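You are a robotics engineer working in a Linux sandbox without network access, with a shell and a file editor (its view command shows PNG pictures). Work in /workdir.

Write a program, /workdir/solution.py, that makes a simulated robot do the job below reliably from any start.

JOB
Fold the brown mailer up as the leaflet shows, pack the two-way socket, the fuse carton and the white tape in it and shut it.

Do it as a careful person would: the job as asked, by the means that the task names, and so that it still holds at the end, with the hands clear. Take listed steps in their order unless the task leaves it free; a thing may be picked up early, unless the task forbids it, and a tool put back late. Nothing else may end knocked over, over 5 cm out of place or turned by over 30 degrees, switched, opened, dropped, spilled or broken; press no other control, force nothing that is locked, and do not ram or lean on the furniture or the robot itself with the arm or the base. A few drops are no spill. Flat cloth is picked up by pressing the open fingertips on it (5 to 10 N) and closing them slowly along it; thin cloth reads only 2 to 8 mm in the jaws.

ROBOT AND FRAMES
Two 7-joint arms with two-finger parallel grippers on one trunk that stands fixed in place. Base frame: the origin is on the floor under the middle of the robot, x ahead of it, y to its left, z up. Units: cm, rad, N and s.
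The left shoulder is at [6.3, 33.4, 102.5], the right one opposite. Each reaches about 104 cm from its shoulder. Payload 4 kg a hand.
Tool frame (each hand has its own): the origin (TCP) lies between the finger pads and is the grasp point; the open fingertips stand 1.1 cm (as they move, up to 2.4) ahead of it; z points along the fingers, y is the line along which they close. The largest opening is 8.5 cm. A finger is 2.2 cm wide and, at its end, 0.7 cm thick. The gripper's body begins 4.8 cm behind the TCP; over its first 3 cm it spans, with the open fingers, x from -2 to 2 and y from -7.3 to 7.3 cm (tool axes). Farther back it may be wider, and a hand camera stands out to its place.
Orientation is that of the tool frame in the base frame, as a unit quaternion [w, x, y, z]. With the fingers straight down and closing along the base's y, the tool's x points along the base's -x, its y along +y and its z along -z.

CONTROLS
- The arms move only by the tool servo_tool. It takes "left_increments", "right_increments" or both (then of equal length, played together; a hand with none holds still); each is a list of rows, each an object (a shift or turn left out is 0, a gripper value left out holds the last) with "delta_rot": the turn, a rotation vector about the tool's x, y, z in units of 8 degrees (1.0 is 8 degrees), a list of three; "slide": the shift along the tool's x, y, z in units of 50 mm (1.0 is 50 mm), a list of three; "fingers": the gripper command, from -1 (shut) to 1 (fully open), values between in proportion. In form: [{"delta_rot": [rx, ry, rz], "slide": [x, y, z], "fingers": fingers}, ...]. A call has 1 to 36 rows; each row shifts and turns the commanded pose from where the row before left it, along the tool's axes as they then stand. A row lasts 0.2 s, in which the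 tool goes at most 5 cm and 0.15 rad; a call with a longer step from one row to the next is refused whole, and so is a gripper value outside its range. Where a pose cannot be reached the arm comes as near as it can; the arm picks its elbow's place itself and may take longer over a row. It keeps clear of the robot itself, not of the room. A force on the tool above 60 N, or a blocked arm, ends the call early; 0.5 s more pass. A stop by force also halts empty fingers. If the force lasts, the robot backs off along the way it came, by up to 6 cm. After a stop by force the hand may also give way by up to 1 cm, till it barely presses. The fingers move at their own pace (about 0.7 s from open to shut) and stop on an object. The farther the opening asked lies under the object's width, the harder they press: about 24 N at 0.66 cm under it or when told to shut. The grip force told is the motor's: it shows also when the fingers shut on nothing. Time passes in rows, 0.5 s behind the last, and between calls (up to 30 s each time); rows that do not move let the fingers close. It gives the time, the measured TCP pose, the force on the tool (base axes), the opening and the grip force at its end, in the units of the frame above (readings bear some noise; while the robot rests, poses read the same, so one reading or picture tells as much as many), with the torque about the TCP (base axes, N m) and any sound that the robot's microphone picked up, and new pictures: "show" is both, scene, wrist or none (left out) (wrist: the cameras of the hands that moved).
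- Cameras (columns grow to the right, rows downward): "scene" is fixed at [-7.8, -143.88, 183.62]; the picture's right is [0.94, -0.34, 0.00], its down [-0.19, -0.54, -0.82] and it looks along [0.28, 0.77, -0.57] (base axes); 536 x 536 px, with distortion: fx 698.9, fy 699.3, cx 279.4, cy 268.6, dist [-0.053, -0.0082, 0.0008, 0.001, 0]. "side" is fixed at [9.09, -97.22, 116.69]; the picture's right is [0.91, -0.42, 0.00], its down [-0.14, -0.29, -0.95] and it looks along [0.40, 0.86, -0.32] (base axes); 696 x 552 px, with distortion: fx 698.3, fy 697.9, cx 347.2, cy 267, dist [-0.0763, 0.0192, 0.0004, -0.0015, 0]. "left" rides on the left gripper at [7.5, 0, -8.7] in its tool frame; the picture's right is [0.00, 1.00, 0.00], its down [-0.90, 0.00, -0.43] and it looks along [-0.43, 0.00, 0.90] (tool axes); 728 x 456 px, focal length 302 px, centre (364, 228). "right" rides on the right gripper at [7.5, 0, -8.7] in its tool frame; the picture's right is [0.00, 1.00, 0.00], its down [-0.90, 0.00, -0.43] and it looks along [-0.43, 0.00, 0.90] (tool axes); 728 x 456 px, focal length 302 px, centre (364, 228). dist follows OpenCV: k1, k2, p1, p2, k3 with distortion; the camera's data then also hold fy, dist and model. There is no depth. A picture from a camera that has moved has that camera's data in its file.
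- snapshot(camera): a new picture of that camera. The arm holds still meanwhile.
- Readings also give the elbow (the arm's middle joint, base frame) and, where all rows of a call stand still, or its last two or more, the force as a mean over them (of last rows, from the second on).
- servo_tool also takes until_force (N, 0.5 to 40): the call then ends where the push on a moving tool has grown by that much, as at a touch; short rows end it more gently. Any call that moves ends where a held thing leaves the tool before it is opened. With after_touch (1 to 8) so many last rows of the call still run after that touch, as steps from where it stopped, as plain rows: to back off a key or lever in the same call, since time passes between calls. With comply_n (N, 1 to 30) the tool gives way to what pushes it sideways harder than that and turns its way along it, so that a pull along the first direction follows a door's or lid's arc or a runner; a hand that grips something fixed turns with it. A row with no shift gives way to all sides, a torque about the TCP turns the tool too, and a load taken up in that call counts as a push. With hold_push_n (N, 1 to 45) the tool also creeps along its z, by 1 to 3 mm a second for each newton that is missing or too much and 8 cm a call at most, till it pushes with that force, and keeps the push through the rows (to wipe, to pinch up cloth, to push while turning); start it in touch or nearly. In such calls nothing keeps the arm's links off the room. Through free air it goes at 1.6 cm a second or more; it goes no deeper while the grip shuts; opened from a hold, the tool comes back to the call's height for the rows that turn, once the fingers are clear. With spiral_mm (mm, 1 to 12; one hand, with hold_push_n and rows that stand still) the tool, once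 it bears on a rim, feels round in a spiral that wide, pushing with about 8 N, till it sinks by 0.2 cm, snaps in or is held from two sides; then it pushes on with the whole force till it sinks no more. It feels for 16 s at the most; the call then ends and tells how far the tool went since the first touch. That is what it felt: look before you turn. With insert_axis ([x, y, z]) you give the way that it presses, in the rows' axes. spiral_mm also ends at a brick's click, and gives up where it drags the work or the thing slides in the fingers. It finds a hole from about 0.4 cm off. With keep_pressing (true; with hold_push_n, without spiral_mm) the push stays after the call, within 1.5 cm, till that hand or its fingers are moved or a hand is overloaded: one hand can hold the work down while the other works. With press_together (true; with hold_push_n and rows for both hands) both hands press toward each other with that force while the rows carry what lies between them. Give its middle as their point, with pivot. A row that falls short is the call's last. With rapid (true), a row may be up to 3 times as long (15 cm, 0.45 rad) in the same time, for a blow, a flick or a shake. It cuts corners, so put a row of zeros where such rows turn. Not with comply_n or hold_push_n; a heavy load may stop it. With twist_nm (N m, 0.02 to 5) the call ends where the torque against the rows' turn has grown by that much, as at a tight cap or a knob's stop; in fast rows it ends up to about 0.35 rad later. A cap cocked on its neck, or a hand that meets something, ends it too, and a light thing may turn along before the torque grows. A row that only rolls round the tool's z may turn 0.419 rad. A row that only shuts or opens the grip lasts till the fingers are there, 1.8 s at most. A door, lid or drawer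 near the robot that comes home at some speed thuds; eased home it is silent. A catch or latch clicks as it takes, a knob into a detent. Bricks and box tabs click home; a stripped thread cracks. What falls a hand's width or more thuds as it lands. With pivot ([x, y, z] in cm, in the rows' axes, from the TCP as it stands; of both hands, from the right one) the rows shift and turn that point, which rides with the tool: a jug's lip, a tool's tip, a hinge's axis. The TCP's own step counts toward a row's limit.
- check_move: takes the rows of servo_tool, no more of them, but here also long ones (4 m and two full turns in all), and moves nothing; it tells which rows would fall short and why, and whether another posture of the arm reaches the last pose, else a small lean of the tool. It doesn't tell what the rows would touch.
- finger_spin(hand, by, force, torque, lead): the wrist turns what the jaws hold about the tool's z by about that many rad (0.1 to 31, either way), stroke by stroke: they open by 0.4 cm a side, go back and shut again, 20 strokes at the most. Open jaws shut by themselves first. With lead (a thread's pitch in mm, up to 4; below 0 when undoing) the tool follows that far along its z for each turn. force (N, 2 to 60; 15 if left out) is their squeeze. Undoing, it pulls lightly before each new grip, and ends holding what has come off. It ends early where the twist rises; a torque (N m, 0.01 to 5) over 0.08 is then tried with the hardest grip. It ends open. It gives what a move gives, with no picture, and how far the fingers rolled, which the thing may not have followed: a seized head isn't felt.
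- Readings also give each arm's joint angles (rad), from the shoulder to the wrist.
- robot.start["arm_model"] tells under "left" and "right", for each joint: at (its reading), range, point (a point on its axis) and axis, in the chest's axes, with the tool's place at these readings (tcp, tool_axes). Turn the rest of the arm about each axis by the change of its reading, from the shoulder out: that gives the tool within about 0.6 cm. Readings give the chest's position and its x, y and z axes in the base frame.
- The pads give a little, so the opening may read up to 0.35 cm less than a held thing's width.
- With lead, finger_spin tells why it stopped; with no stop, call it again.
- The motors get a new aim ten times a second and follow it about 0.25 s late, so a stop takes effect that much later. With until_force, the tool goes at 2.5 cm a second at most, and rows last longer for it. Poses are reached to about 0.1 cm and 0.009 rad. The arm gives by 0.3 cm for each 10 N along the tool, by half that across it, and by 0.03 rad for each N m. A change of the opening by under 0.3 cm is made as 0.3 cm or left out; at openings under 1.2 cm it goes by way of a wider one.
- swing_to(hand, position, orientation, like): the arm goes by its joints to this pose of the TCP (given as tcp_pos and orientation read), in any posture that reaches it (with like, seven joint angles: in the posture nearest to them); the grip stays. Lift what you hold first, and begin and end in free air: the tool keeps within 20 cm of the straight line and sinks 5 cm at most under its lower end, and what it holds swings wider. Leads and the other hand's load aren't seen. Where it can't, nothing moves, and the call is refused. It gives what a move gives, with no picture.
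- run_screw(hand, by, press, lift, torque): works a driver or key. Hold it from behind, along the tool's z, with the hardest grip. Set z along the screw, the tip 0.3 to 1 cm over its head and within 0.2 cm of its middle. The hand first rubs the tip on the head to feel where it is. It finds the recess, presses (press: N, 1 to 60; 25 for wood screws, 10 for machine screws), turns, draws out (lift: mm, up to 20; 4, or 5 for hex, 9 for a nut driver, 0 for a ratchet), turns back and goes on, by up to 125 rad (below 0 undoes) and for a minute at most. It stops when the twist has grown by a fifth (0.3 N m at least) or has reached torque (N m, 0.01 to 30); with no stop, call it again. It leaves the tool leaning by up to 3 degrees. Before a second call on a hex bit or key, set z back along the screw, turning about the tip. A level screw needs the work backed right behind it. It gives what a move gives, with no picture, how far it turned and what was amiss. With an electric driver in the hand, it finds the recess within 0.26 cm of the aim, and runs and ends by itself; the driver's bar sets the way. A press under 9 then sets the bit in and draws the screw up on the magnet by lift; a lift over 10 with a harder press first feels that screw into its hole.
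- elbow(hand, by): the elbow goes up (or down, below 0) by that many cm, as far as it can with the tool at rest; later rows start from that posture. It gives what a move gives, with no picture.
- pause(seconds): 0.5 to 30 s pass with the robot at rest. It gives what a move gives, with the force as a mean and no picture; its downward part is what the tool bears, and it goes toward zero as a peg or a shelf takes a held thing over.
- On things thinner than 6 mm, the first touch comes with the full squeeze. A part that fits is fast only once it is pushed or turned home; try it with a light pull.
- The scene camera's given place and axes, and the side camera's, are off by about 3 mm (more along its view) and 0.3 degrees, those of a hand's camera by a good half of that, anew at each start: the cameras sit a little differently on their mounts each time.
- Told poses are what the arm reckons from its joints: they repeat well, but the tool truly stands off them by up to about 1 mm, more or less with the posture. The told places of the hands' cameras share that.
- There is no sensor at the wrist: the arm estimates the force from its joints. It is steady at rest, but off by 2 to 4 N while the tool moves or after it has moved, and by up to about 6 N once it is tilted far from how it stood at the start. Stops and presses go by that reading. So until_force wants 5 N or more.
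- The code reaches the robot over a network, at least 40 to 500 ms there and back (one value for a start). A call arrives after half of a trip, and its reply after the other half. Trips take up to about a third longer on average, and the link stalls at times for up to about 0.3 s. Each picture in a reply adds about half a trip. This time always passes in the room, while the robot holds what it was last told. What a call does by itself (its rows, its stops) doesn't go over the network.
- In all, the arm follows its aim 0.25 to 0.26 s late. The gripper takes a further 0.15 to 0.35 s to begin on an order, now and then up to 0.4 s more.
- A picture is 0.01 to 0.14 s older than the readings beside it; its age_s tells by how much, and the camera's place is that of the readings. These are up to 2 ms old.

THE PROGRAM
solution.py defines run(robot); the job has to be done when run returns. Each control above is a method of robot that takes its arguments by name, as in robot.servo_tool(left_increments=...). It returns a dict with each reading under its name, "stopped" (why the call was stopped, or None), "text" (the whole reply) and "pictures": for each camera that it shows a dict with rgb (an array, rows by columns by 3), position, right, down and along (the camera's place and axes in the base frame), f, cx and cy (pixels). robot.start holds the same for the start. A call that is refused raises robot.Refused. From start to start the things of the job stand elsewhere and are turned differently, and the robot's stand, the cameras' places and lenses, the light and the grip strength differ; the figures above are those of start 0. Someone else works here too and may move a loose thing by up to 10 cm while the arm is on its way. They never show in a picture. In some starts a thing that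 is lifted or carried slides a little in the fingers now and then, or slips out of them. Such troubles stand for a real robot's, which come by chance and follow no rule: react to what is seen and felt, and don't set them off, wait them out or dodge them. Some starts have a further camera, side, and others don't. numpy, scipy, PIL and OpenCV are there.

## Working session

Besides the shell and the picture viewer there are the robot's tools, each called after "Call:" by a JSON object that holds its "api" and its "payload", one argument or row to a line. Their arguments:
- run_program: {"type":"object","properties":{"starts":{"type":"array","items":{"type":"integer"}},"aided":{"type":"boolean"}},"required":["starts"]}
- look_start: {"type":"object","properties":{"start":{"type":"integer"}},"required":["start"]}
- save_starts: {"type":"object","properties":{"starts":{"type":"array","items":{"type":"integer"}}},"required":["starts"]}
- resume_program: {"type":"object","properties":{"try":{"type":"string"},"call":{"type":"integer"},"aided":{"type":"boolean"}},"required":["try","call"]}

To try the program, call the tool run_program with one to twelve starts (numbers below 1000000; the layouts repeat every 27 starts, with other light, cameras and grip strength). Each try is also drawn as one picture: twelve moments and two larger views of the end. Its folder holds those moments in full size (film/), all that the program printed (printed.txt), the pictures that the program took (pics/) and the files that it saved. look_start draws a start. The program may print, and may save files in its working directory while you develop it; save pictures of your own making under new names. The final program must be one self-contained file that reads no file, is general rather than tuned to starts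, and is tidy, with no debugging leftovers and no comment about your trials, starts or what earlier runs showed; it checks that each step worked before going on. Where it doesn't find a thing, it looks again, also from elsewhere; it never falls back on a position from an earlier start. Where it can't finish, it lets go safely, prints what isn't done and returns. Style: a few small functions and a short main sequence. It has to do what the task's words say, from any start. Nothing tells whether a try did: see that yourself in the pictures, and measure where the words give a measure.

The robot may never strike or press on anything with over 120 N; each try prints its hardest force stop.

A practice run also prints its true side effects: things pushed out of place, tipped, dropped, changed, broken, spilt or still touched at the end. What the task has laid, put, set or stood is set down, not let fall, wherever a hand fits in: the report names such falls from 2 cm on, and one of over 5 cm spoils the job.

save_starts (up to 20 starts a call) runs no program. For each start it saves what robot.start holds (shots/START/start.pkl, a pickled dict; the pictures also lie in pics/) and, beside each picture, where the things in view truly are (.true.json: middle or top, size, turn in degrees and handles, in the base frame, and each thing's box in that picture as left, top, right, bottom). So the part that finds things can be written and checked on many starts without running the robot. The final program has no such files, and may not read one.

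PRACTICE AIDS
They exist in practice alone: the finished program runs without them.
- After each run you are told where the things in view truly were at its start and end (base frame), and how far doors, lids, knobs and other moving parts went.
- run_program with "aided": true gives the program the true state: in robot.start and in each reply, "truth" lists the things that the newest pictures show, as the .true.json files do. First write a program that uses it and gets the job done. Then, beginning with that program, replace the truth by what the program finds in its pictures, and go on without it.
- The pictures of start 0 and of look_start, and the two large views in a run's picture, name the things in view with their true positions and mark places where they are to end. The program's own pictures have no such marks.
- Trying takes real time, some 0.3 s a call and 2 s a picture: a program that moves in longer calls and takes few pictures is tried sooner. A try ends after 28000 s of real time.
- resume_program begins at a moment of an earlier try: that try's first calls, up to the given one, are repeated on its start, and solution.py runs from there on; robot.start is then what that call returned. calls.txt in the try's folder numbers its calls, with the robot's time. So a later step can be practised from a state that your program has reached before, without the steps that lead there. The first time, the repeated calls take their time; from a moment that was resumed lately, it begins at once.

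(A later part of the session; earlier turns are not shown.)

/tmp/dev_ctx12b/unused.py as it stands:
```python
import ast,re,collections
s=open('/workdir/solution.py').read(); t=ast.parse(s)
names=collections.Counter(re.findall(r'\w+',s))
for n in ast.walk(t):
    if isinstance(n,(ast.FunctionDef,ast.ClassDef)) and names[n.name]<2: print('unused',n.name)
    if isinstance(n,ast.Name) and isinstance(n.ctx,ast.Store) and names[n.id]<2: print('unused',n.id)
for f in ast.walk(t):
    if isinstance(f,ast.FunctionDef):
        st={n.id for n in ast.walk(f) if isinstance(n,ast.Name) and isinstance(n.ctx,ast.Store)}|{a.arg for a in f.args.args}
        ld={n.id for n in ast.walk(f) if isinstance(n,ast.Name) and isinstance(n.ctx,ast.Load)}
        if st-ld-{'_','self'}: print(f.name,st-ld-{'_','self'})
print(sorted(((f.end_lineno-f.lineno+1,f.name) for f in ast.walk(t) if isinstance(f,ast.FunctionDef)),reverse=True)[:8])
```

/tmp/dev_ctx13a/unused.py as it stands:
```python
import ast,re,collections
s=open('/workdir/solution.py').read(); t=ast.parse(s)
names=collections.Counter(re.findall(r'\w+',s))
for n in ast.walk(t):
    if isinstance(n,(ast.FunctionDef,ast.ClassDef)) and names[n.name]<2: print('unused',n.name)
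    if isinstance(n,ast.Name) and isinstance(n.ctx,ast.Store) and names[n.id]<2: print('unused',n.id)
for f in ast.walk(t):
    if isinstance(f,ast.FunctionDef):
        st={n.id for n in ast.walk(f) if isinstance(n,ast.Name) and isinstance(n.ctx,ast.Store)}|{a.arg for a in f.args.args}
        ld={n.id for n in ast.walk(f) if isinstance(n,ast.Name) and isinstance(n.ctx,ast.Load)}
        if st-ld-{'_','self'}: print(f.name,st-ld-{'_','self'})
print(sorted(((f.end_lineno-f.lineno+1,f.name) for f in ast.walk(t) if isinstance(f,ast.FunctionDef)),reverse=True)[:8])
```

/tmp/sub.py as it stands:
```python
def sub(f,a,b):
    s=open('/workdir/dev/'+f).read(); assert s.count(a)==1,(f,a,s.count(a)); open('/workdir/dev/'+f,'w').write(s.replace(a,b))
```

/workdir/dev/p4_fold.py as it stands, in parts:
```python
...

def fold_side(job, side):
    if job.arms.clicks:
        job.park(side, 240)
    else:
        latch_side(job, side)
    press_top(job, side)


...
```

```bash
cd /workdir; cat dev/p3_see.py
```

```text
# ---------------------------------------------------------------- seeing

SOCKET, CARTON, TAPE = "two-way socket", "fuse carton", "white tape"
SIZES = {SOCKET: (6.2, 3.7, 2.1), CARTON: (6.6, 4.0, 1.8), TAPE: (4.6, 4.6, 1.8)}
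SURE_SCORE, FAINT_SCORE = {SOCKET: 0.55, CARTON: 0.55, TAPE: 0.73}, 0.28


class Grid:
    """Square cells over a part of the table: x along the rows, y along the columns."""

    def __init__(self, low, high, cell):
        self.low, self.cell = vec(*low), cell
        self.x, self.y = np.mgrid[low[0]:high[0]:cell, low[1]:high[1]:cell]

    def points(self, height):
        return np.dstack([self.x, self.y, np.full(self.x.shape, TABLE + height)])

    def at(self, values, points):
        cells = np.clip(np.round((points[..., :2] - self.low) / self.cell), 0, vec(*values.shape) - 1).astype(int)
        return values[cells[..., 0], cells[..., 1]]

    def cover(self, outlines):
        return filled(self.x.shape, [((o[:, :2] - self.low) / self.cell)[:, ::-1] for o in outlines])

    def distance(self, mask):
        return cv2.distanceTransform((~mask).astype(np.uint8), cv2.DIST_L2, 5) * self.cell

    def away(self, point):
        return np.hypot(self.x - point[0], self.y - point[1])


WORKPLACE = Grid((12, -60), (98, 64), 0.4)


def around(point, half, cell=0.25):
    return Grid(vec(*point[:2]) - half, vec(*point[:2]) + half + cell / 2, cell)


def filled(shape, outlines):
    mask = np.zeros(shape, np.uint8)
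    for outline in outlines:
        cv2.fillPoly(mask, [np.round(np.clip(outline, -5e3, 5e3) * 16).astype(np.int32)], 1, shift=4)
    return mask > 0


class View:
    """A hand camera's picture, as colour features that are zero on the bare table."""

    def __init__(self, picture, opening):
        self.camera = picture
        r, g, b = np.log(picture["rgb"].astype(np.float32) + 8).transpose(2, 0, 1)
        down, across = np.indices(r.shape) - vec(picture["cy"], picture["cx"])[:, None, None]
        above_fingers = down < 17 + np.maximum(np.abs(across) - 20 - 14 * opening, 0) / 2
        self.clear = np.float32(above_fingers | (np.abs(across) < 10.5 * opening - 2) & (down < 150))
        green = cv2.GaussianBlur(g - (r + b) / 2, (0, 0), 2)
        lit = (self.clear > 0) & (g > np.log(35)) & (picture["rgb"][..., 0] < 252)
        table = lit & (green > np.percentile(green[lit], 88) - 0.025)
        green, red, pale, blue = (f - np.median(f[table]) for f in (green, r - g, b + r - g, b - r))
        self.table = np.float32(lit & (green > -0.04) & (np.abs(red) < 0.09))
        self.card = np.clip(np.minimum((red - 0.12) / 0.07, (0.38 - red) / 0.03), -1, 1) * self.clear
        self.look = np.dstack([np.clip(pale, -1.2, 1.2), np.clip(2 * blue - 0.5, 0, 1)]) * self.clear[..., None]

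    def pixels(self, points):
        offset = points - self.camera["position"]
        depth = np.maximum(offset @ self.camera["along"], 0.5)
        return np.stack([self.camera[centre] + self.camera["f"] * (offset @ self.camera[axis]) / depth
                         for centre, axis in (("cx", "right"), ("cy", "down"))], -1)

    def on(self, feature, grid, height, outside=0):
        return cv2.remap(feature, self.pixels(grid.points(height)).astype(np.float32), None, cv2.INTER_LINEAR,
                         borderValue=outside)


def item_template(name, yaw, cell):
    """How an item's top looks in View.look, and the part of that which lies well inside its outline."""
    length, width, _ = SIZES[name]
    count = int((length / 2 + 1.3) / cell)
    x, y = np.mgrid[-count:count + 1, -count:count + 1] * cell
    u, v = x * cos(yaw) + y * sin(yaw), y * cos(yaw) - x * sin(yaw)
    radius, blue = np.hypot(u, v), 0 * u
    outside = radius - width / 2 if name == TAPE else np.maximum(np.abs(u) - length / 2, np.abs(v) - width / 2)
    if name == SOCKET:
        pale = np.where(np.hypot(np.abs(u) - 1.38, np.abs(v) - 0.9) < 0.3, -0.8, 0.45)
    elif name == CARTON:
        letters = (np.abs(u) < 2.6) & (np.abs(v - 0.75) < 0.6)
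        pale, blue = np.where(v < -0.5, 0.65, 0.2 + 0.25 * letters), (v > -0.5) * (0.9 - 0.55 * letters)
    else:
        pale = np.where(radius < 1.35, -0.8, 0.55)
    pale, blue = np.where(outside < 0, pale, -0.25 * np.exp(-2 * np.abs(outside))), blue * (outside < 0)
    return cv2.GaussianBlur(np.dstack([pale, blue]).astype(np.float32), (0, 0), 0.13 / cell), outside < -0.4


def match_item(view, name, grid, yaws, floor, allowed=True):
    """The best (score, x, y, yaw) of an item in a part of a picture. Its outline and its markings count alike."""
    seen = cv2.GaussianBlur(view.on(view.look, grid, floor + SIZES[name][2]), (0, 0), 0.13 / grid.cell)
    seen += np.random.default_rng(0).normal(0, 0.03, seen.shape).astype(np.float32)
    matches = []
    for yaw in yaws[:1] if name == TAPE else yaws:
        template, inside = item_template(name, yaw, grid.cell)
        half = len(template) // 2
        scores = np.where(allowed, np.pad(cv2.matchTemplate(seen, template, cv2.TM_CCOEFF_NORMED), half), 0)
        i, j = np.unravel_index(scores.argmax(), scores.shape)
        patch = np.pad(seen, ((half, half), (half, half), (0, 0)))[i:i + len(template), j:j + len(template)]
        markings = cv2.matchTemplate(patch[inside][None], template[inside][None], cv2.TM_CCOEFF_NORMED).item()
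        matches.append(((scores[i, j] + markings) / 2, grid.x[i, j], grid.y[i, j], yaw))
    return max(matches)


def find_item(views, name, grid=WORKPLACE, floor=0.0, allowed=True, least=None):
    """The item's frame in the picture that shows it best, or None."""
    matches = []
    for view in views:
        _, *place, yaw = match_item(view, name, grid, np.arange(0, 360, 12), floor, allowed)
        matches.append(match_item(view, name, around(place, 6, 0.1), yaw + np.arange(-10, 11, 2), floor))
    score, x, y, yaw = max(matches)
    return Frame(x, y, TABLE + floor, yaw) if score > (least or SURE_SCORE[name]) else None


def outlines(frame, angles):
    """The faces of all panels, in the base frame."""
    return [frame.points(folded(name, angles, z=z)) for name in PANELS for z in (0, CARD)]


def cover(views, frame, angles):
    """How well the mailer's shape covers the brown in the pictures: (brown less other pixels, all pixels)."""
    shape = outlines(frame, angles)
    masks = [filled(view.card.shape, [view.pixels(o) for o in shape]) for view in views]
    return (sum(view.card[mask].sum() for view, mask in zip(views, masks)),
            sum(view.clear[mask].sum() for view, mask in zip(views, masks)))


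def fit_mailer(views, frame, angles, free=()):
    """The frame and the angles of the free creases at which the mailer's shape fits the pictures best."""
    def changed(by):
        return (Frame(*(frame.origin + (*by[:2], 0)), frame.yaw + 4 * by[2]),
                {**angles, **{name: angles.get(name, 0) + 12 * turn for name, turn in zip(free, by[3:])}})

    def score(by):
        return cover(views, *changed(by))[0] - 15 * np.abs(by[3:]).sum()
    units = np.eye(3 + len(free))
    by, best = 0 * units[0], -np.inf
    for step, ways in [(0.8, units[:3]), (0.4, units[:3]), (0.2, units), (0.1, units),
                       *[(step, units[3:]) for step in (9, 6.4, 3.2, 1.6)], *[(0.8 / 2 ** i, units) for i in range(5)]]:
        while True:
            near = [by, *(by + step * ways), *(by - step * ways)]
            top, trial = max(zip(map(score, near), near), key=lambda pair: pair[0])
            if top <= best:
                break
            by, best = trial, top
    return changed(by)


def find_blank(views):
    """The frame of the flat blank, or None."""
    grid, best = WORKPLACE, (-np.inf,)
    brown = sum(view.on(view.card, grid, CARD) for view in views)
    brown /= np.maximum(sum(view.on(view.clear, grid, CARD) for view in views), 1)
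    patch = around((0, 0), 32, grid.cell)
    for yaw in range(-180, 180, 4):
        inside = patch.cover(outlines(Frame(0, 0, 0, yaw), {}))
        kernel = 2 * np.float32(inside) - (patch.distance(inside) < 2)
        score = cv2.filter2D(brown, -1, kernel, borderType=cv2.BORDER_CONSTANT)
        cell = np.unravel_index(score.argmax(), score.shape)
        best = max(best, (score[cell], grid.x[cell], grid.y[cell], yaw))
    frame, _ = fit_mailer(views, Frame(*best[1:3], TABLE, best[3]), {})
    score, area = cover(views, frame, {})
    return frame if score > 0.7 * area else None
```

```bash
cd /workdir; python3 - <<'E'
exec(open('/tmp/sub.py').read())
sub('p4_fold.py','''def fold_side(job, side):
    if job.arms.clicks:''','''def fold_side(job, side):
    """Latches a side wall, unless it has clicked already, and presses its top flat."""
    if job.arms.clicks:''')
E
dev/final; python3 dev/unused.py; awk 'length>120' solution.py | wc -l; wc -l solution.py; grep -n 'print\|open(' solution.py; cp solution.py /tmp/solution_092.py; rm -rf /tmp/dev_ctx13b; cp -r dev /tmp/dev_ctx13b
```

```text
unused run
[(30, 'move'), (29, 'shut_lid'), (28, 'pick'), (24, 'prise_up'), (24, 'lay_out'), (22, 'fold_back'), (21, 'make_panels'), (20, 'raise_back')]
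0
1427 solution.py
244:                print("Trouble: an item slipped out of the fingers")
600:        print("Trouble:", trouble)
643:        print("Trouble: a fold is not as it should be")
1425:            print(f"Stopped: {trouble}. Not done: {', '.join(name for name, *_ in STEPS[done:])}.")
1427:    print("The mailer is folded, packed and shut.")
```

Call:
{"api": "run_program", "payload": {
  "starts": [174,175,176,177,178,179,180,181,182,183,184,185]
}}

```text
start 174: the program ran to its end; ended at 1449 s after 529 calls; force stops 0; side effects: none; picture: runs/092_start174/film.png
truly, at the start (base frame, cm): brown mailer middle [47.9, -9.6, 72.1], turned -123.0 degrees; two-way socket middle [52.9, -41.3, 73.0], turned 98.0 degrees; brown mailer inside top [48.3, -9.9, 72.3], turned -123.0 degrees; fuse carton middle [42.6, -34.4, 72.9], turned 17.0 degrees; white tape middle [45.3, 17.0, 72.9], turned -13.0 degrees; brown mailer front wall middle [40.5, -4.9, 72.1], turned to 0.0 degrees (shut 90.0, open 0.0); brown mailer left front ear middle [47.1, 5.1, 72.1], turned to -0.0 degrees (shut 90.0, open 0.0); brown mailer right lid wing middle [56.7, -28.3, 72.1], turned to 0.0 degrees (shut 90.0, open 0.0); brown mailer right back ear middle [48.8, -24.4, 72.1], turned to 0.0 degrees (shut 90.0, open 0.0); brown mailer left outer wall middle [54.9, 1.3, 72.1], turned to -0.0 degrees (shut 90.0, open 0.0); brown mailer right front ear middle [34.2, -15.1, 72.1], turned to -0.0 degrees (shut 90.0, open 0.0); brown mailer left wall top middle [56.8, 4.3, 72.1], turned to 0.0 degrees (shut 90.0, open 0.0); brown mailer right inner wall middle [37.2, -26.4, 72.1], turned to 0.0 degrees (shut 90.0, open 0.0); brown mailer right wall top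 middle [39.0, -23.5, 72.1], turned to 0.0 degrees (shut 90.0, open 0.0); brown mailer left inner wall middle [58.7, 7.1, 72.1], turned to 0.0 degrees (shut 90.0, open 0.0); brown mailer right outer wall middle [40.9, -20.6, 72.1], turned to -0.0 degrees (shut 90.0, open 0.0)
truly, at the end (base frame, cm): brown mailer middle [53.0, 0.0, 72.1], turned -90.0 degrees; two-way socket middle [53.6, -5.9, 73.3], turned 0.0 degrees; brown mailer inside top [53.4, 0.0, 72.3], turned -90.0 degrees; fuse carton middle [53.6, 6.0, 73.2], turned -180.0 degrees; white tape middle [53.6, 0.0, 73.2], turned 172.0 degrees; red plug shell middle [54.9, 47.9, 74.2], turned -90.0 degrees; green plug shell middle [54.8, 55.2, 74.2], turned -50.0 degrees; yellow plug shell middle [62.1, 47.9, 74.2], turned -70.0 degrees; blue plug shell middle [62.1, 55.2, 74.2], turned -30.0 degrees
truly, parts that move: brown mailer front wall turns from 90 (shut) to 0 (open) degrees: 0 at the start, 0 to 150.6 on the way, 89.3 at the end; brown mailer left front ear turns from 90 (shut) to 0 (open) degrees: -0 at the start, -43.2 to 147.4 on the way, 89.5 at the end; brown mailer right lid wing turns from 90 (shut) to 0 (open) degrees: 0 at the start, 0 to 157.5 on the way, 92.2 at the end; brown mailer right back ear turns from 90 (shut) to 0 (open) degrees: 0 at the start, -42.3 to 146.7 on the way, 89.5 at the end; brown mailer left outer wall turns from 90 (shut) to 0 (open) degrees: -0 at the start, -0 to 90.5 on the way, 89.6 at the end; brown mailer right front ear turns from 90 (shut) to 0 (open) degrees: -0 at the start, -43.2 to 147.8 on the way, 89.5 at the end; brown mailer left wall top turns from 90 (shut) to 0 (open) degrees: 0 at the start, 0 to 94 on the way, 90.9 at the end; brown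 mailer right inner wall turns from 90 (shut) to 0 (open) degrees: 0 at the start, 0 to 138.8 on the way, 91.4 at the end
The mailer is folded, packed and shut.

start 175: the program ran to its end; ended at 1388 s after 557 calls; force stops 0; side effects: none; picture: runs/092_start175/film.png
truly, at the start (base frame, cm): brown mailer middle [53.1, -6.7, 72.2], turned -88.0 degrees; two-way socket middle [58.7, -30.3, 73.3], turned 30.0 degrees; brown mailer inside top [53.5, -6.7, 72.3], turned -88.0 degrees; fuse carton middle [80.9, -22.6, 72.9], turned -116.0 degrees; white tape middle [66.5, 26.7, 72.9], turned -165.0 degrees; brown mailer left wall top middle [52.6, 9.7, 72.2], turned to -0.0 degrees (shut 90.0, open 0.0); brown mailer left inner wall middle [52.5, 13.2, 72.2], turned to -0.0 degrees (shut 90.0, open 0.0); brown mailer left outer wall middle [52.7, 6.2, 72.2], turned to -0.0 degrees (shut 90.0, open 0.0); brown mailer left back ear middle [61.4, 5.5, 72.1], turned to 0.0 degrees (shut 90.0, open 0.0); brown mailer left front ear middle [44.1, 5.0, 72.2], turned to -0.0 degrees (shut 90.0, open 0.0); brown mailer left lid wing middle [70.2, 4.9, 72.1], turned to 0.0 degrees (shut 90.0, open 0.0); brown mailer back wall middle [61.9, -6.4, 72.1], turned to 0.0 degrees (shut 90.0, open 0.0); brown mailer front wall middle [44.4, -7.0, 72.2], turned to -0.0 degrees (shut 90.0, open 0.0); brown mailer right wall top middle [53.7, -23.2, 72.2], turned to -0.0 degrees (shut 90.0, open 0.0); brown mailer right inner wall middle [53.8, -26.6, 72.2], turned to -0.0 degrees (shut 90.0, open 0.0); brown mailer right front ear middle [44.9, -19.0, 72.2], turned to -0.0 degrees (shut 90.0, open 0.0)
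truly, at the end (base frame, cm): brown mailer middle [52.9, -0.3, 72.1], turned -90.0 degrees; two-way socket middle [53.8, -6.2, 73.3], turned -179.0 degrees; brown mailer inside top [53.3, -0.3, 72.3], turned -90.0 degrees; fuse carton middle [53.7, 5.5, 73.2], turned 2.0 degrees; white tape middle [53.5, -0.3, 73.2], turned 13.0 degrees
truly, parts that move: brown mailer left wall top turns from 90 (shut) to 0 (open) degrees: -0 at the start, -0 to 91.9 on the way, 88.7 at the end; brown mailer left inner wall turns from 90 (shut) to 0 (open) degrees: -0 at the start, -0 to 138.6 on the way, 90.6 at the end; brown mailer left outer wall turns from 90 (shut) to 0 (open) degrees: -0 at the start, -0 to 90.6 on the way, 89.6 at the end; brown mailer left back ear turns from 90 (shut) to 0 (open) degrees: 0 at the start, -43.2 to 147.5 on the way, 89.5 at the end; brown mailer left front ear turns from 90 (shut) to 0 (open) degrees: -0 at the start, -48.8 to 148.6 on the way, 89.5 at the end; brown mailer left lid wing turns from 90 (shut) to 0 (open) degrees: 0 at the start, -22.3 to 157.3 on the way, 93.8 at the end; brown mailer back wall turns from 90 (shut) to 0 (open) degrees: 0 at the start, 0 to 151.9 on the way, 91.1 at the end; brown mailer front wall turns from 90 (shut) to 0 (open) degrees: -0 at the start, -0 to 152.1 on the way, 89.2 at the end
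The mailer is folded, packed and shut.

start 176: the program ran to its end; ended at 1354 s after 530 calls; force stops 0; side effects: none; picture: runs/092_start176/film.png
truly, at the start (base frame, cm): brown mailer middle [47.5, -3.1, 72.1], turned -124.0 degrees; two-way socket middle [81.5, -23.0, 73.0], turned 17.0 degrees; brown mailer inside top [47.9, -3.3, 72.3], turned -124.0 degrees; fuse carton middle [61.6, -31.7, 72.9], turned 96.0 degrees; white tape middle [68.4, 31.8, 72.9], turned -141.0 degrees; brown mailer left inner wall middle [58.7, 13.4, 72.1], turned to 0.0 degrees (shut 90.0, open 0.0); brown mailer left wall top middle [56.8, 10.6, 72.1], turned to 0.0 degrees (shut 90.0, open 0.0); brown mailer left front ear middle [47.1, 11.7, 72.1], turned to -0.0 degrees (shut 90.0, open 0.0); brown mailer left outer wall middle [54.8, 7.7, 72.1], turned to -0.0 degrees (shut 90.0, open 0.0); brown mailer left back ear middle [61.4, 2.0, 72.1], turned to 0.0 degrees (shut 90.0, open 0.0); brown mailer right back ear middle [48.0, -17.9, 72.1], turned to 0.0 degrees (shut 90.0, open 0.0); brown mailer right lid wing middle [55.9, -22.0, 72.1], turned to 0.0 degrees (shut 90.0, open 0.0); brown mailer right inner wall middle [36.4, -19.6, 72.1], turned to 0.0 degrees (shut 90.0, open 0.0); brown mailer right wall top middle [38.3, -16.8, 72.1], turned to 0.0 degrees (shut 90.0, open 0.0); brown mailer front wall middle [40.3, 1.8, 72.1], turned to 0.0 degrees (shut 90.0, open 0.0); brown mailer right outer wall middle [40.3, -13.9, 72.1], turned to -0.0 degrees (shut 90.0, open 0.0)
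truly, at the end (base frame, cm): brown mailer middle [53.0, -0.7, 72.1], turned -90.0 degrees; two-way socket middle [53.6, -6.6, 73.3], turned 180.0 degrees; brown mailer inside top [53.4, -0.7, 72.3], turned -90.0 degrees; fuse carton middle [53.4, 5.0, 73.2], turned 0.0 degrees; white tape middle [53.3, -0.8, 73.2], turned 36.0 degrees
truly, parts that move: brown mailer left inner wall turns from 90 (shut) to 0 (open) degrees: 0 at the start, 0 to 138.2 on the way, 88.6 at the end; brown mailer left wall top turns from 90 (shut) to 0 (open) degrees: 0 at the start, 0 to 93.9 on the way, 90.7 at the end; brown mailer left front ear turns from 90 (shut) to 0 (open) degrees: -0 at the start, -45.4 to 151.6 on the way, 89.5 at the end; brown mailer left outer wall turns from 90 (shut) to 0 (open) degrees: -0 at the start, -0 to 90.5 on the way, 89.6 at the end; brown mailer left back ear turns from 90 (shut) to 0 (open) degrees: 0 at the start, -42.8 to 145.7 on the way, 89.5 at the end; brown mailer right back ear turns from 90 (shut) to 0 (open) degrees: 0 at the start, -42.8 to 142.9 on the way, 89.5 at the end; brown mailer right lid wing turns from 90 (shut) to 0 (open) degrees: 0 at the start, 0 to 156.8 on the way, 92 at the end; brown mailer right inner wall turns from 90 (shut) to 0 (open) degrees: 0 at the start, 0 to 139 on the way, 89.6 at the end
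The mailer is folded, packed and shut.

start 177: the program ran to its end; ended at 1652 s after 559 calls; force stops 0; side effects: none; picture: runs/092_start177/film.png
truly, at the start (base frame, cm): brown mailer middle [41.9, 7.3, 72.2], turned -107.0 degrees; two-way socket middle [50.0, -20.6, 73.0], turned -155.0 degrees; brown mailer inside top [42.3, 7.2, 72.3], turned -107.0 degrees; fuse carton middle [63.7, -20.4, 72.9], turned 155.0 degrees; white tape middle [63.8, 20.4, 72.9], turned -147.0 degrees; brown mailer left outer wall middle [45.7, 19.8, 72.2], turned to 0.0 degrees (shut 90.0, open 0.0); brown mailer right lid wing middle [55.3, -8.4, 72.2], turned to -0.0 degrees (shut 90.0, open 0.0); brown mailer right inner wall middle [36.0, -11.7, 72.2], turned to -0.0 degrees (shut 90.0, open 0.0); brown mailer right back ear middle [46.6, -6.7, 72.2], turned to -0.0 degrees (shut 90.0, open 0.0); brown mailer left wall top middle [46.8, 23.1, 72.2], turned to -0.0 degrees (shut 90.0, open 0.0); brown mailer left front ear middle [37.2, 21.4, 72.2], turned to -0.0 degrees (shut 90.0, open 0.0); brown mailer left back ear middle [53.7, 16.2, 72.2], turned to -0.0 degrees (shut 90.0, open 0.0); brown mailer front wall middle [33.5, 9.9, 72.2], turned to -0.0 degrees (shut 90.0, open 0.0); brown mailer back wall middle [50.3, 4.7, 72.2], turned to 0.0 degrees (shut 90.0, open 0.0); brown mailer right wall top middle [37.0, -8.4, 72.2], turned to -0.0 degrees (shut 90.0, open 0.0); brown mailer left inner wall middle [47.8, 26.4, 72.2], turned to -0.0 degrees (shut 90.0, open 0.0)
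truly, at the end (base frame, cm): brown mailer middle [53.1, -0.9, 72.1], turned -90.0 degrees; two-way socket middle [54.0, -6.6, 73.3], turned 0.0 degrees; brown mailer inside top [53.5, -0.9, 72.3], turned -90.0 degrees; fuse carton middle [54.0, 4.6, 73.2], turned 2.0 degrees; white tape middle [53.8, -0.9, 73.2], turned 36.0 degrees; red plug shell middle [59.9, 62.9, 74.2], turned -90.0 degrees
truly, parts that move: brown mailer left outer wall turns from 90 (shut) to 0 (open) degrees: 0 at the start, 0 to 90.5 on the way, 89.6 at the end; brown mailer right lid wing turns from 90 (shut) to 0 (open) degrees: -0 at the start, -0 to 157.7 on the way, 94.1 at the end; brown mailer right inner wall turns from 90 (shut) to 0 (open) degrees: -0 at the start, -0 to 140.8 on the way, 87.5 at the end; brown mailer right back ear turns from 90 (shut) to 0 (open) degrees: -0 at the start, -41.6 to 147 on the way, 89.5 at the end; brown mailer left wall top turns from 90 (shut) to 0 (open) degrees: -0 at the start, -0 to 90.3 on the way, 87.2 at the end; brown mailer left front ear turns from 90 (shut) to 0 (open) degrees: -0 at the start, -35.7 to 146.1 on the way, 89.5 at the end; brown mailer left back ear turns from 90 (shut) to 0 (open) degrees: -0 at the start, -41.6 to 146.9 on the way, 89.5 at the end; brown mailer front wall turns from 90 (shut) to 0 (open) degrees: -0 at the start, -0 to 148.8 on the way, 89.2 at the end
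The mailer is folded, packed and shut.

start 178: the program ran to its end; ended at 1530 s after 528 calls; force stops 0; side effects: none; picture: runs/092_start178/film.png
truly, at the start (base frame, cm): brown mailer middle [54.1, 11.3, 72.1], turned -76.0 degrees; two-way socket middle [74.8, -5.5, 73.0], turned 92.0 degrees; brown mailer inside top [54.5, 11.4, 72.3], turned -76.0 degrees; fuse carton middle [70.4, -25.0, 72.9], turned 0.0 degrees; white tape middle [72.6, 24.8, 73.2], turned 24.0 degrees; brown mailer left wall top middle [50.0, 27.3, 72.1], turned to -0.0 degrees (shut 90.0, open 0.0); brown mailer left outer wall middle [50.9, 23.9, 72.1], turned to 0.0 degrees (shut 90.0, open 0.0); brown mailer left inner wall middle [49.2, 30.6, 72.1], turned to 0.0 degrees (shut 90.0, open 0.0); brown mailer left back ear middle [59.5, 25.1, 72.1], turned to 0.0 degrees (shut 90.0, open 0.0); brown mailer left front ear middle [42.7, 20.8, 72.1], turned to -0.0 degrees (shut 90.0, open 0.0); brown mailer left lid wing middle [68.3, 26.3, 72.1], turned to 0.0 degrees (shut 90.0, open 0.0); brown mailer back wall middle [62.6, 13.5, 72.1], turned to -0.0 degrees (shut 90.0, open 0.0); brown mailer front wall middle [45.6, 9.2, 72.1], turned to -0.0 degrees (shut 90.0, open 0.0); brown mailer lid middle [71.0, 15.6, 72.1], turned to -0.0 degrees (shut 90.0, open 0.0); brown mailer right inner wall middle [59.0, -8.0, 72.1], turned to -0.0 degrees (shut 90.0, open 0.0); brown mailer tuck flap middle [79.0, 17.6, 72.1], turned to 0.0 degrees (shut 90.0, open 0.0)
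truly, at the end (base frame, cm): brown mailer middle [53.0, -0.3, 72.1], turned -90.0 degrees; two-way socket middle [53.4, -6.3, 73.3], turned 0.0 degrees; brown mailer inside top [53.4, -0.3, 72.3], turned -90.0 degrees; fuse carton middle [53.4, 5.2, 73.2], turned -178.0 degrees; white tape middle [53.3, -0.3, 73.2], turned -156.0 degrees
truly, parts that move: brown mailer left wall top turns from 90 (shut) to 0 (open) degrees: -0 at the start, -0 to 91.3 on the way, 89.4 at the end; brown mailer left outer wall turns from 90 (shut) to 0 (open) degrees: 0 at the start, 0 to 90.5 on the way, 89.6 at the end; brown mailer left inner wall turns from 90 (shut) to 0 (open) degrees: 0 at the start, 0 to 139.4 on the way, 89.9 at the end; brown mailer left back ear turns from 90 (shut) to 0 (open) degrees: 0 at the start, -48.2 to 147.3 on the way, 89.5 at the end; brown mailer left front ear turns from 90 (shut) to 0 (open) degrees: -0 at the start, -44.7 to 151.4 on the way, 89.5 at the end; brown mailer left lid wing turns from 90 (shut) to 0 (open) degrees: 0 at the start, -20.8 to 157.9 on the way, 94.3 at the end; brown mailer back wall turns from 90 (shut) to 0 (open) degrees: -0 at the start, -0 to 153.2 on the way, 91 at the end; brown mailer front wall turns from 90 (shut) to 0 (open) degrees: -0 at the start, -0 to 151 on the way, 89.3 at the end
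The mailer is folded, packed and shut.

start 179: the program ran to its end; ended at 1641 s after 577 calls; force stops 0; side effects: none; picture: runs/092_start179/film.png
truly, at the start (base frame, cm): brown mailer middle [48.2, -1.7, 72.1], turned -118.0 degrees; two-way socket middle [47.2, -25.2, 73.0], turned 45.0 degrees; brown mailer inside top [48.6, -1.9, 72.3], turned -118.0 degrees; fuse carton middle [55.7, -37.8, 72.9], turned -172.0 degrees; white tape middle [70.2, 15.9, 72.9], turned 44.0 degrees; brown mailer left front ear middle [46.3, 12.9, 72.1], turned to -0.0 degrees (shut 90.0, open 0.0); brown mailer left outer wall middle [54.4, 9.7, 72.1], turned to -0.0 degrees (shut 90.0, open 0.0); brown mailer front wall middle [40.5, 2.4, 72.1], turned to 0.0 degrees (shut 90.0, open 0.0); brown mailer left wall top middle [56.1, 12.7, 72.1], turned to 0.0 degrees (shut 90.0, open 0.0); brown mailer left inner wall middle [57.7, 15.8, 72.1], turned to 0.0 degrees (shut 90.0, open 0.0); brown mailer right lid wing middle [58.4, -19.8, 72.1], turned to 0.0 degrees (shut 90.0, open 0.0); brown mailer left back ear middle [61.6, 4.7, 72.1], turned to 0.0 degrees (shut 90.0, open 0.0); brown mailer right back ear middle [50.1, -16.4, 72.1], turned to 0.0 degrees (shut 90.0, open 0.0); brown mailer right inner wall middle [38.8, -19.2, 72.1], turned to 0.0 degrees (shut 90.0, open 0.0); brown mailer back wall middle [56.0, -5.9, 72.1], turned to -0.0 degrees (shut 90.0, open 0.0); brown mailer right wall top middle [40.4, -16.2, 72.1], turned to 0.0 degrees (shut 90.0, open 0.0)
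truly, at the end (base frame, cm): brown mailer middle [53.1, -0.4, 72.1], turned -90.0 degrees; two-way socket middle [53.8, -6.6, 73.3], turned 180.0 degrees; brown mailer inside top [53.5, -0.4, 72.3], turned -90.0 degrees; fuse carton middle [53.8, 5.2, 73.2], turned 1.0 degrees; white tape middle [53.7, -0.6, 73.2], turned -140.0 degrees
truly, parts that move: brown mailer left front ear turns from 90 (shut) to 0 (open) degrees: -0 at the start, -49.7 to 147.9 on the way, 89.5 at the end; brown mailer left outer wall turns from 90 (shut) to 0 (open) degrees: -0 at the start, -0 to 90.5 on the way, 89.6 at the end; brown mailer front wall turns from 90 (shut) to 0 (open) degrees: 0 at the start, 0 to 152.3 on the way, 89.2 at the end; brown mailer left wall top turns from 90 (shut) to 0 (open) degrees: 0 at the start, 0 to 93.9 on the way, 90.6 at the end; brown mailer left inner wall turns from 90 (shut) to 0 (open) degrees: 0 at the start, 0 to 139.3 on the way, 88.7 at the end; brown mailer right lid wing turns from 90 (shut) to 0 (open) degrees: 0 at the start, 0 to 156.8 on the way, 92.3 at the end; brown mailer left back ear turns from 90 (shut) to 0 (open) degrees: 0 at the start, -41.4 to 147.7 on the way, 89.5 at the end; brown mailer right back ear turns from 90 (shut) to 0 (open) degrees: 0 at the start, -41.4 to 144.2 on the way, 89.5 at the end
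The mailer is folded, packed and shut.

start 180: the program ran to its end; ended at 1629 s after 529 calls; force stops 0; side effects: none; picture: runs/092_start180/film.png
truly, at the start (base frame, cm): brown mailer middle [38.9, 3.4, 72.1], turned -110.0 degrees; two-way socket middle [36.8, -29.3, 73.0], turned -37.0 degrees; brown mailer inside top [39.3, 3.3, 72.3], turned -110.0 degrees; fuse carton middle [59.6, -25.0, 72.9], turned -52.0 degrees; white tape middle [61.7, 23.5, 72.9], turned -32.0 degrees; brown mailer left back ear middle [51.2, 11.7, 72.1], turned to 0.0 degrees (shut 90.0, open 0.0); brown mailer left wall top middle [44.7, 18.9, 72.1], turned to 0.0 degrees (shut 90.0, open 0.0); brown mailer left inner wall middle [45.9, 22.1, 72.1], turned to 0.0 degrees (shut 90.0, open 0.0); brown mailer left outer wall middle [43.5, 15.6, 72.1], turned to -0.0 degrees (shut 90.0, open 0.0); brown mailer left lid wing middle [59.2, 7.7, 72.1], turned to 0.0 degrees (shut 90.0, open 0.0); brown mailer left front ear middle [35.0, 17.7, 72.1], turned to -0.0 degrees (shut 90.0, open 0.0); brown mailer back wall middle [47.2, 0.4, 72.1], turned to -0.0 degrees (shut 90.0, open 0.0); brown mailer lid middle [55.3, -2.7, 72.1], turned to -0.0 degrees (shut 90.0, open 0.0); brown mailer front wall middle [30.7, 6.5, 72.1], turned to 0.0 degrees (shut 90.0, open 0.0); brown mailer tuck flap middle [63.0, -5.5, 72.1], turned to -0.0 degrees (shut 90.0, open 0.0); brown mailer right lid wing middle [51.5, -13.0, 72.1], turned to 0.0 degrees (shut 90.0, open 0.0)
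truly, at the end (base frame, cm): brown mailer middle [53.0, -0.4, 72.1], turned -90.0 degrees; two-way socket middle [53.5, -6.4, 73.3], turned 179.0 degrees; brown mailer inside top [53.4, -0.4, 72.3], turned -90.0 degrees; fuse carton middle [53.3, 5.0, 73.2], turned -179.0 degrees; white tape middle [53.2, -0.6, 73.2], turned 148.0 degrees; red plug shell middle [54.8, 57.9, 74.2], turned -90.0 degrees; green plug shell middle [54.8, 65.2, 74.2], turned -50.0 degrees; yellow plug shell middle [62.1, 57.9, 74.2], turned -70.0 degrees; blue plug shell middle [62.1, 65.2, 74.2], turned -30.0 degrees
truly, parts that move: brown mailer left back ear turns from 90 (shut) to 0 (open) degrees: 0 at the start, -45.7 to 147.1 on the way, 89.5 at the end; brown mailer left wall top turns from 90 (shut) to 0 (open) degrees: 0 at the start, 0 to 94.1 on the way, 91 at the end; brown mailer left inner wall turns from 90 (shut) to 0 (open) degrees: 0 at the start, 0 to 138.6 on the way, 88.3 at the end; brown mailer left outer wall turns from 90 (shut) to 0 (open) degrees: -0 at the start, -0 to 90.5 on the way, 89.6 at the end; brown mailer left lid wing turns from 90 (shut) to 0 (open) degrees: 0 at the start, -20.7 to 156.8 on the way, 93.6 at the end; brown mailer left front ear turns from 90 (shut) to 0 (open) degrees: -0 at the start, -42.6 to 149.6 on the way, 89.5 at the end; brown mailer back wall turns from 90 (shut) to 0 (open) degrees: -0 at the start, -0 to 152.5 on the way, 91 at the end; brown mailer lid turns from 90 (shut) to 0 (open) degrees: -0 at the start, -28.5 to 89.4 on the way, 89.3 at the end
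The mailer is folded, packed and shut.

start 181: the program ran to its end; ended at 1538 s after 595 calls; force stops 0; side effects: none; picture: runs/092_start181/film.png
truly, at the start (base frame, cm): brown mailer middle [56.3, 16.1, 72.2], turned 139.0 degrees; two-way socket middle [66.2, -10.6, 73.0], turned -123.0 degrees; brown mailer inside top [56.0, 15.8, 72.3], turned 139.0 degrees; fuse carton middle [67.6, -20.8, 72.9], turned 62.0 degrees; white tape middle [77.4, 39.9, 72.9], turned 52.0 degrees; brown mailer left lid wing middle [53.1, -4.4, 72.2], turned to -0.0 degrees (shut 90.0, open 0.0); brown mailer right front ear middle [52.9, 30.5, 72.2], turned to -0.0 degrees (shut 90.0, open 0.0); brown mailer right outer wall middle [46.5, 24.6, 72.2], turned to 0.0 degrees (shut 90.0, open 0.0); brown mailer tuck flap middle [39.3, -3.3, 72.1], turned to 0.0 degrees (shut 90.0, open 0.0); brown mailer left back ear middle [59.6, 1.6, 72.2], turned to -0.0 degrees (shut 90.0, open 0.0); brown mailer right wall top middle [43.9, 26.9, 72.2], turned to -0.0 degrees (shut 90.0, open 0.0); brown mailer right inner wall middle [41.3, 29.2, 72.2], turned to -0.0 degrees (shut 90.0, open 0.0); brown mailer lid middle [44.8, 2.9, 72.2], turned to -0.0 degrees (shut 90.0, open 0.0); brown mailer front wall middle [62.0, 22.7, 72.2], turned to -0.0 degrees (shut 90.0, open 0.0); brown mailer back wall middle [50.5, 9.4, 72.2], turned to 0.0 degrees (shut 90.0, open 0.0); brown mailer right back ear middle [41.5, 17.4, 72.2], turned to -0.0 degrees (shut 90.0, open 0.0)
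truly, at the end (base frame, cm): brown mailer middle [53.0, 0.7, 72.1], turned -90.0 degrees; two-way socket middle [53.8, -5.3, 73.3], turned 1.0 degrees; brown mailer inside top [53.4, 0.7, 72.3], turned -90.0 degrees; fuse carton middle [53.2, 6.1, 73.2], turned -179.0 degrees; white tape middle [53.5, 0.4, 73.2], turned -143.0 degrees
truly, parts that move: brown mailer left lid wing turns from 90 (shut) to 0 (open) degrees: -0 at the start, -20.8 to 157.3 on the way, 93.8 at the end; brown mailer right front ear turns from 90 (shut) to 0 (open) degrees: -0 at the start, -37.9 to 151.5 on the way, 89.5 at the end; brown mailer right outer wall turns from 90 (shut) to 0 (open) degrees: 0 at the start, 0 to 90.6 on the way, 89.6 at the end; brown mailer tuck flap turns from 90 (shut) to 0 (open) degrees: 0 at the start, 0 to 120.4 on the way, 89.7 at the end; brown mailer left back ear turns from 90 (shut) to 0 (open) degrees: -0 at the start, -43.7 to 143 on the way, 89.5 at the end; brown mailer right wall top turns from 90 (shut) to 0 (open) degrees: -0 at the start, -0.7 to 94 on the way, 92 at the end; brown mailer right inner wall turns from 90 (shut) to 0 (open) degrees: -0 at the start, -0 to 139 on the way, 87.3 at the end; brown mailer lid turns from 90 (shut) to 0 (open) degrees: -0 at the start, -29 to 90 on the way, 89.9 at the end
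The mailer is folded, packed and shut.

start 182: the program ran to its end; ended at 1524 s after 557 calls; force stops 0; side effects: none; picture: runs/092_start182/film.png
truly, at the start (base frame, cm): brown mailer middle [49.0, 1.6, 72.2], turned -64.0 degrees; two-way socket middle [75.2, -24.4, 73.0], turned 80.0 degrees; brown mailer inside top [49.4, 1.8, 72.3], turned -64.0 degrees; fuse carton middle [42.1, -22.7, 72.9], turned 7.0 degrees; white tape middle [72.5, 25.7, 72.9], turned -62.0 degrees; brown mailer left back ear middle [51.6, 16.2, 72.2], turned to -0.0 degrees (shut 90.0, open 0.0); brown mailer right inner wall middle [57.7, -16.3, 72.2], turned to -0.0 degrees (shut 90.0, open 0.0); brown mailer left wall top middle [41.8, 16.4, 72.2], turned to -0.0 degrees (shut 90.0, open 0.0); brown mailer left inner wall middle [40.3, 19.5, 72.2], turned to -0.0 degrees (shut 90.0, open 0.0); brown mailer left lid wing middle [59.9, 19.1, 72.2], turned to -0.0 degrees (shut 90.0, open 0.0); brown mailer left outer wall middle [43.3, 13.3, 72.2], turned to 0.0 degrees (shut 90.0, open 0.0); brown mailer right wall top middle [56.2, -13.2, 72.2], turned to -0.0 degrees (shut 90.0, open 0.0); brown mailer right front ear middle [46.5, -13.0, 72.2], turned to -0.0 degrees (shut 90.0, open 0.0); brown mailer right outer wall middle [54.7, -10.1, 72.2], turned to 0.0 degrees (shut 90.0, open 0.0); brown mailer back wall middle [57.0, 5.4, 72.2], turned to 0.0 degrees (shut 90.0, open 0.0); brown mailer lid middle [64.7, 9.2, 72.2], turned to -0.0 degrees (shut 90.0, open 0.0)
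truly, at the end (base frame, cm): brown mailer middle [53.0, -0.4, 72.1], turned -90.0 degrees; two-way socket middle [53.6, -6.2, 73.3], turned 180.0 degrees; brown mailer inside top [53.4, -0.4, 72.3], turned -90.0 degrees; fuse carton middle [53.7, 5.4, 73.2], turned -179.0 degrees; white tape middle [53.5, -0.4, 73.2], turned 114.0 degrees
truly, parts that move: brown mailer left back ear turns from 90 (shut) to 0 (open) degrees: -0 at the start, -42.6 to 147 on the way, 89.5 at the end; brown mailer right inner wall turns from 90 (shut) to 0 (open) degrees: -0 at the start, -0 to 138.5 on the way, 90.4 at the end; brown mailer left wall top turns from 90 (shut) to 0 (open) degrees: -0 at the start, -0 to 94.1 on the way, 91 at the end; brown mailer left inner wall turns from 90 (shut) to 0 (open) degrees: -0 at the start, -0 to 139.1 on the way, 88.3 at the end; brown mailer left lid wing turns from 90 (shut) to 0 (open) degrees: -0 at the start, -20.3 to 156.1 on the way, 93.2 at the end; brown mailer left outer wall turns from 90 (shut) to 0 (open) degrees: 0 at the start, 0 to 90.5 on the way, 89.6 at the end; brown mailer right wall top turns from 90 (shut) to 0 (open) degrees: -0 at the start, -0.6 to 90.9 on the way, 88.9 at the end; brown mailer right front ear turns from 90 (shut) to 0 (open) degrees: -0 at the start, -48.4 to 149 on the way, 89.5 at the end
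The mailer is folded, packed and shut.

start 183: the program ran to its end; ended at 1485 s after 550 calls; force stops 0; side effects: none; picture: runs/092_start183/film.png
truly, at the start (base frame, cm): brown mailer middle [50.9, 10.7, 72.2], turned 145.0 degrees; two-way socket middle [52.8, -27.1, 73.0], turned 77.0 degrees; brown mailer inside top [50.7, 10.4, 72.3], turned 145.0 degrees; fuse carton middle [73.3, -25.3, 72.9], turned -153.0 degrees; white tape middle [68.1, 29.2, 72.9], turned -15.0 degrees; brown mailer left lid wing middle [49.9, -9.9, 72.2], turned to -0.0 degrees (shut 90.0, open 0.0); brown mailer left back ear middle [55.7, -3.3, 72.2], turned to -0.0 degrees (shut 90.0, open 0.0); brown mailer tuck flap middle [36.1, -10.3, 72.1], turned to 0.0 degrees (shut 90.0, open 0.0); brown mailer lid middle [40.9, -3.6, 72.2], turned to 0.0 degrees (shut 90.0, open 0.0); brown mailer front wall middle [55.9, 17.9, 72.2], turned to -0.0 degrees (shut 90.0, open 0.0); brown mailer right front ear middle [46.1, 24.7, 72.2], turned to -0.0 degrees (shut 90.0, open 0.0); brown mailer back wall middle [45.8, 3.5, 72.2], turned to -0.0 degrees (shut 90.0, open 0.0); brown mailer right outer wall middle [40.2, 18.2, 72.2], turned to -0.0 degrees (shut 90.0, open 0.0); brown mailer left wall top middle [64.4, 1.2, 72.2], turned to -0.0 degrees (shut 90.0, open 0.0); brown mailer left inner wall middle [67.2, -0.8, 72.2], turned to -0.0 degrees (shut 90.0, open 0.0); brown mailer left outer wall middle [61.5, 3.2, 72.2], turned to -0.0 degrees (shut 90.0, open 0.0)
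truly, at the end (base frame, cm): brown mailer middle [52.9, -1.1, 72.1], turned -90.0 degrees; two-way socket middle [53.4, -6.9, 73.3], turned -1.0 degrees; brown mailer inside top [53.3, -1.1, 72.3], turned -90.0 degrees; fuse carton middle [53.7, 4.5, 73.2], turned 1.0 degrees; white tape middle [53.3, -1.1, 73.2], turned 163.0 degrees
truly, parts that move: brown mailer left lid wing turns from 90 (shut) to 0 (open) degrees: -0 at the start, -21.4 to 157.1 on the way, 93.8 at the end; brown mailer left back ear turns from 90 (shut) to 0 (open) degrees: -0 at the start, -43.3 to 147.8 on the way, 89.5 at the end; brown mailer tuck flap turns from 90 (shut) to 0 (open) degrees: 0 at the start, -0.1 to 121.5 on the way, 90.3 at the end; brown mailer lid turns from 90 (shut) to 0 (open) degrees: 0 at the start, -29.3 to 89.4 on the way, 89.4 at the end; brown mailer front wall turns from 90 (shut) to 0 (open) degrees: -0 at the start, -0 to 149.1 on the way, 89.2 at the end; brown mailer right front ear turns from 90 (shut) to 0 (open) degrees: -0 at the start, -36.9 to 148 on the way, 89.5 at the end; brown mailer back wall turns from 90 (shut) to 0 (open) degrees: -0 at the start, -0 to 151.9 on the way, 91.1 at the end; brown mailer right outer wall turns from 90 (shut) to 0 (open) degrees: -0 at the start, -0 to 90.5 on the way, 89.6 at the end
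The mailer is folded, packed and shut.

start 184: the program ran to its end; ended at 1350 s after 529 calls; force stops 0; side effects: none; picture: runs/092_start184/film.png
truly, at the start (base frame, cm): brown mailer middle [43.3, -8.1, 72.1], turned -112.0 degrees; two-way socket middle [60.6, -19.7, 73.3], turned 62.0 degrees; brown mailer inside top [43.7, -8.3, 72.3], turned -112.0 degrees; fuse carton middle [71.9, -31.6, 72.9], turned -5.0 degrees; white tape middle [61.6, 15.4, 72.9], turned 137.0 degrees; brown mailer left inner wall middle [50.8, 10.3, 72.1], turned to -0.0 degrees (shut 90.0, open 0.0); brown mailer left wall top middle [49.5, 7.1, 72.1], turned to -0.0 degrees (shut 90.0, open 0.0); brown mailer left outer wall middle [48.2, 3.9, 72.1], turned to -0.0 degrees (shut 90.0, open 0.0); brown mailer left back ear middle [55.8, -0.3, 72.1], turned to 0.0 degrees (shut 90.0, open 0.0); brown mailer left front ear middle [39.8, 6.2, 72.2], turned to -0.0 degrees (shut 90.0, open 0.0); brown mailer left lid wing middle [63.6, -4.5, 72.1], turned to 0.0 degrees (shut 90.0, open 0.0); brown mailer right inner wall middle [35.8, -26.6, 72.1], turned to 0.0 degrees (shut 90.0, open 0.0); brown mailer right back ear middle [46.8, -22.5, 72.1], turned to 0.0 degrees (shut 90.0, open 0.0); brown mailer right wall top middle [37.1, -23.4, 72.1], turned to 0.0 degrees (shut 90.0, open 0.0); brown mailer right outer wall middle [38.4, -20.2, 72.1], turned to 0.0 degrees (shut 90.0, open 0.0); brown mailer right lid wing middle [55.3, -24.9, 72.1], turned to 0.0 degrees (shut 90.0, open 0.0)
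truly, at the end (base frame, cm): brown mailer middle [53.0, -0.3, 72.1], turned -89.0 degrees; two-way socket middle [53.6, -6.2, 73.3], turned 180.0 degrees; brown mailer inside top [53.4, -0.2, 72.3], turned -89.0 degrees; fuse carton middle [53.7, 5.2, 73.2], turned -179.0 degrees; white tape middle [53.8, -0.4, 73.2], turned -36.0 degrees; red plug shell middle [64.8, 57.9, 74.2], turned -90.0 degrees
truly, parts that move: brown mailer left inner wall turns from 90 (shut) to 0 (open) degrees: -0 at the start, -0 to 132.5 on the way, 93.3 at the end; brown mailer left wall top turns from 90 (shut) to 0 (open) degrees: -0 at the start, -0 to 89.1 on the way, 86.1 at the end; brown mailer left outer wall turns from 90 (shut) to 0 (open) degrees: -0 at the start, -0 to 90.5 on the way, 89.6 at the end; brown mailer left back ear turns from 90 (shut) to 0 (open) degrees: 0 at the start, -43.4 to 146.1 on the way, 89.5 at the end; brown mailer left front ear turns from 90 (shut) to 0 (open) degrees: -0 at the start, -27.9 to 144.9 on the way, 89.5 at the end; brown mailer left lid wing turns from 90 (shut) to 0 (open) degrees: 0 at the start, -20.2 to 155.7 on the way, 92.9 at the end; brown mailer right inner wall turns from 90 (shut) to 0 (open) degrees: 0 at the start, 0 to 138.7 on the way, 87.3 at the end; brown mailer right back ear turns from 90 (shut) to 0 (open) degrees: 0 at the start, -43.4 to 144.5 on the way, 89.5 at the end
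The mailer is folded, packed and shut.

start 185: the program ran to its end; ended at 1541 s after 553 calls; force stops 0; side effects: none; picture: runs/092_start185/film.png
truly, at the start (base frame, cm): brown mailer middle [45.9, 3.8, 72.2], turned -131.0 degrees; two-way socket middle [48.7, -26.1, 73.0], turned -8.0 degrees; brown mailer inside top [46.2, 3.5, 72.3], turned -131.0 degrees; fuse carton middle [59.1, -26.4, 72.9], turned 39.0 degrees; white tape middle [58.3, 29.2, 72.9], turned 149.0 degrees; brown mailer right lid wing middle [51.8, -16.0, 72.2], turned to -0.0 degrees (shut 90.0, open 0.0); brown mailer left front ear middle [47.3, 18.5, 72.2], turned to -0.0 degrees (shut 90.0, open 0.0); brown mailer front wall middle [39.3, 9.6, 72.2], turned to -0.0 degrees (shut 90.0, open 0.0); brown mailer right back ear middle [44.5, -11.0, 72.2], turned to -0.0 degrees (shut 90.0, open 0.0); brown mailer left outer wall middle [54.5, 13.5, 72.2], turned to 0.0 degrees (shut 90.0, open 0.0); brown mailer left wall top middle [56.8, 16.2, 72.2], turned to -0.0 degrees (shut 90.0, open 0.0); brown mailer lid middle [59.0, -7.7, 72.2], turned to -0.0 degrees (shut 90.0, open 0.0); brown mailer tuck flap middle [65.2, -13.2, 72.1], turned to 0.0 degrees (shut 90.0, open 0.0); brown mailer left inner wall middle [59.0, 18.7, 72.2], turned to -0.0 degrees (shut 90.0, open 0.0); brown mailer right wall top middle [35.0, -8.6, 72.2], turned to -0.0 degrees (shut 90.0, open 0.0); brown mailer right inner wall middle [32.8, -11.2, 72.2], turned to -0.0 degrees (shut 90.0, open 0.0)
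truly, at the end (base frame, cm): brown mailer middle [52.8, -0.1, 72.1], turned -90.0 degrees; two-way socket middle [52.9, -6.1, 73.3], turned -180.0 degrees; brown mailer inside top [53.2, -0.1, 72.3], turned -90.0 degrees; fuse carton middle [52.9, 5.3, 73.2], turned -180.0 degrees; white tape middle [53.2, -0.2, 73.2], turned -28.0 degrees; red plug shell middle [54.8, 62.9, 74.2], turned -90.0 degrees; yellow plug shell middle [62.1, 62.9, 74.2], turned -70.0 degrees; green plug shell middle [54.8, 70.2, 74.2], turned -50.0 degrees
truly, parts that move: brown mailer right lid wing turns from 90 (shut) to 0 (open) degrees: -0 at the start, -0 to 157.3 on the way, 93.8 at the end; brown mailer left front ear turns from 90 (shut) to 0 (open) degrees: -0 at the start, -34.9 to 147.9 on the way, 89.5 at the end; brown mailer front wall turns from 90 (shut) to 0 (open) degrees: -0 at the start, -0 to 148.6 on the way, 89.2 at the end; brown mailer right back ear turns from 90 (shut) to 0 (open) degrees: -0 at the start, -42.3 to 147.1 on the way, 89.5 at the end; brown mailer left outer wall turns from 90 (shut) to 0 (open) degrees: 0 at the start, 0 to 90.5 on the way, 89.6 at the end; brown mailer left wall top turns from 90 (shut) to 0 (open) degrees: -0 at the start, -0 to 92.4 on the way, 89.3 at the end; brown mailer lid turns from 90 (shut) to 0 (open) degrees: -0 at the start, -25.6 to 90.3 on the way, 90.2 at the end; brown mailer tuck flap turns from 90 (shut) to 0 (open) degrees: 0 at the start, -2.1 to 122.7 on the way, 89.4 at the end
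The mailer is folded, packed and shut.
```

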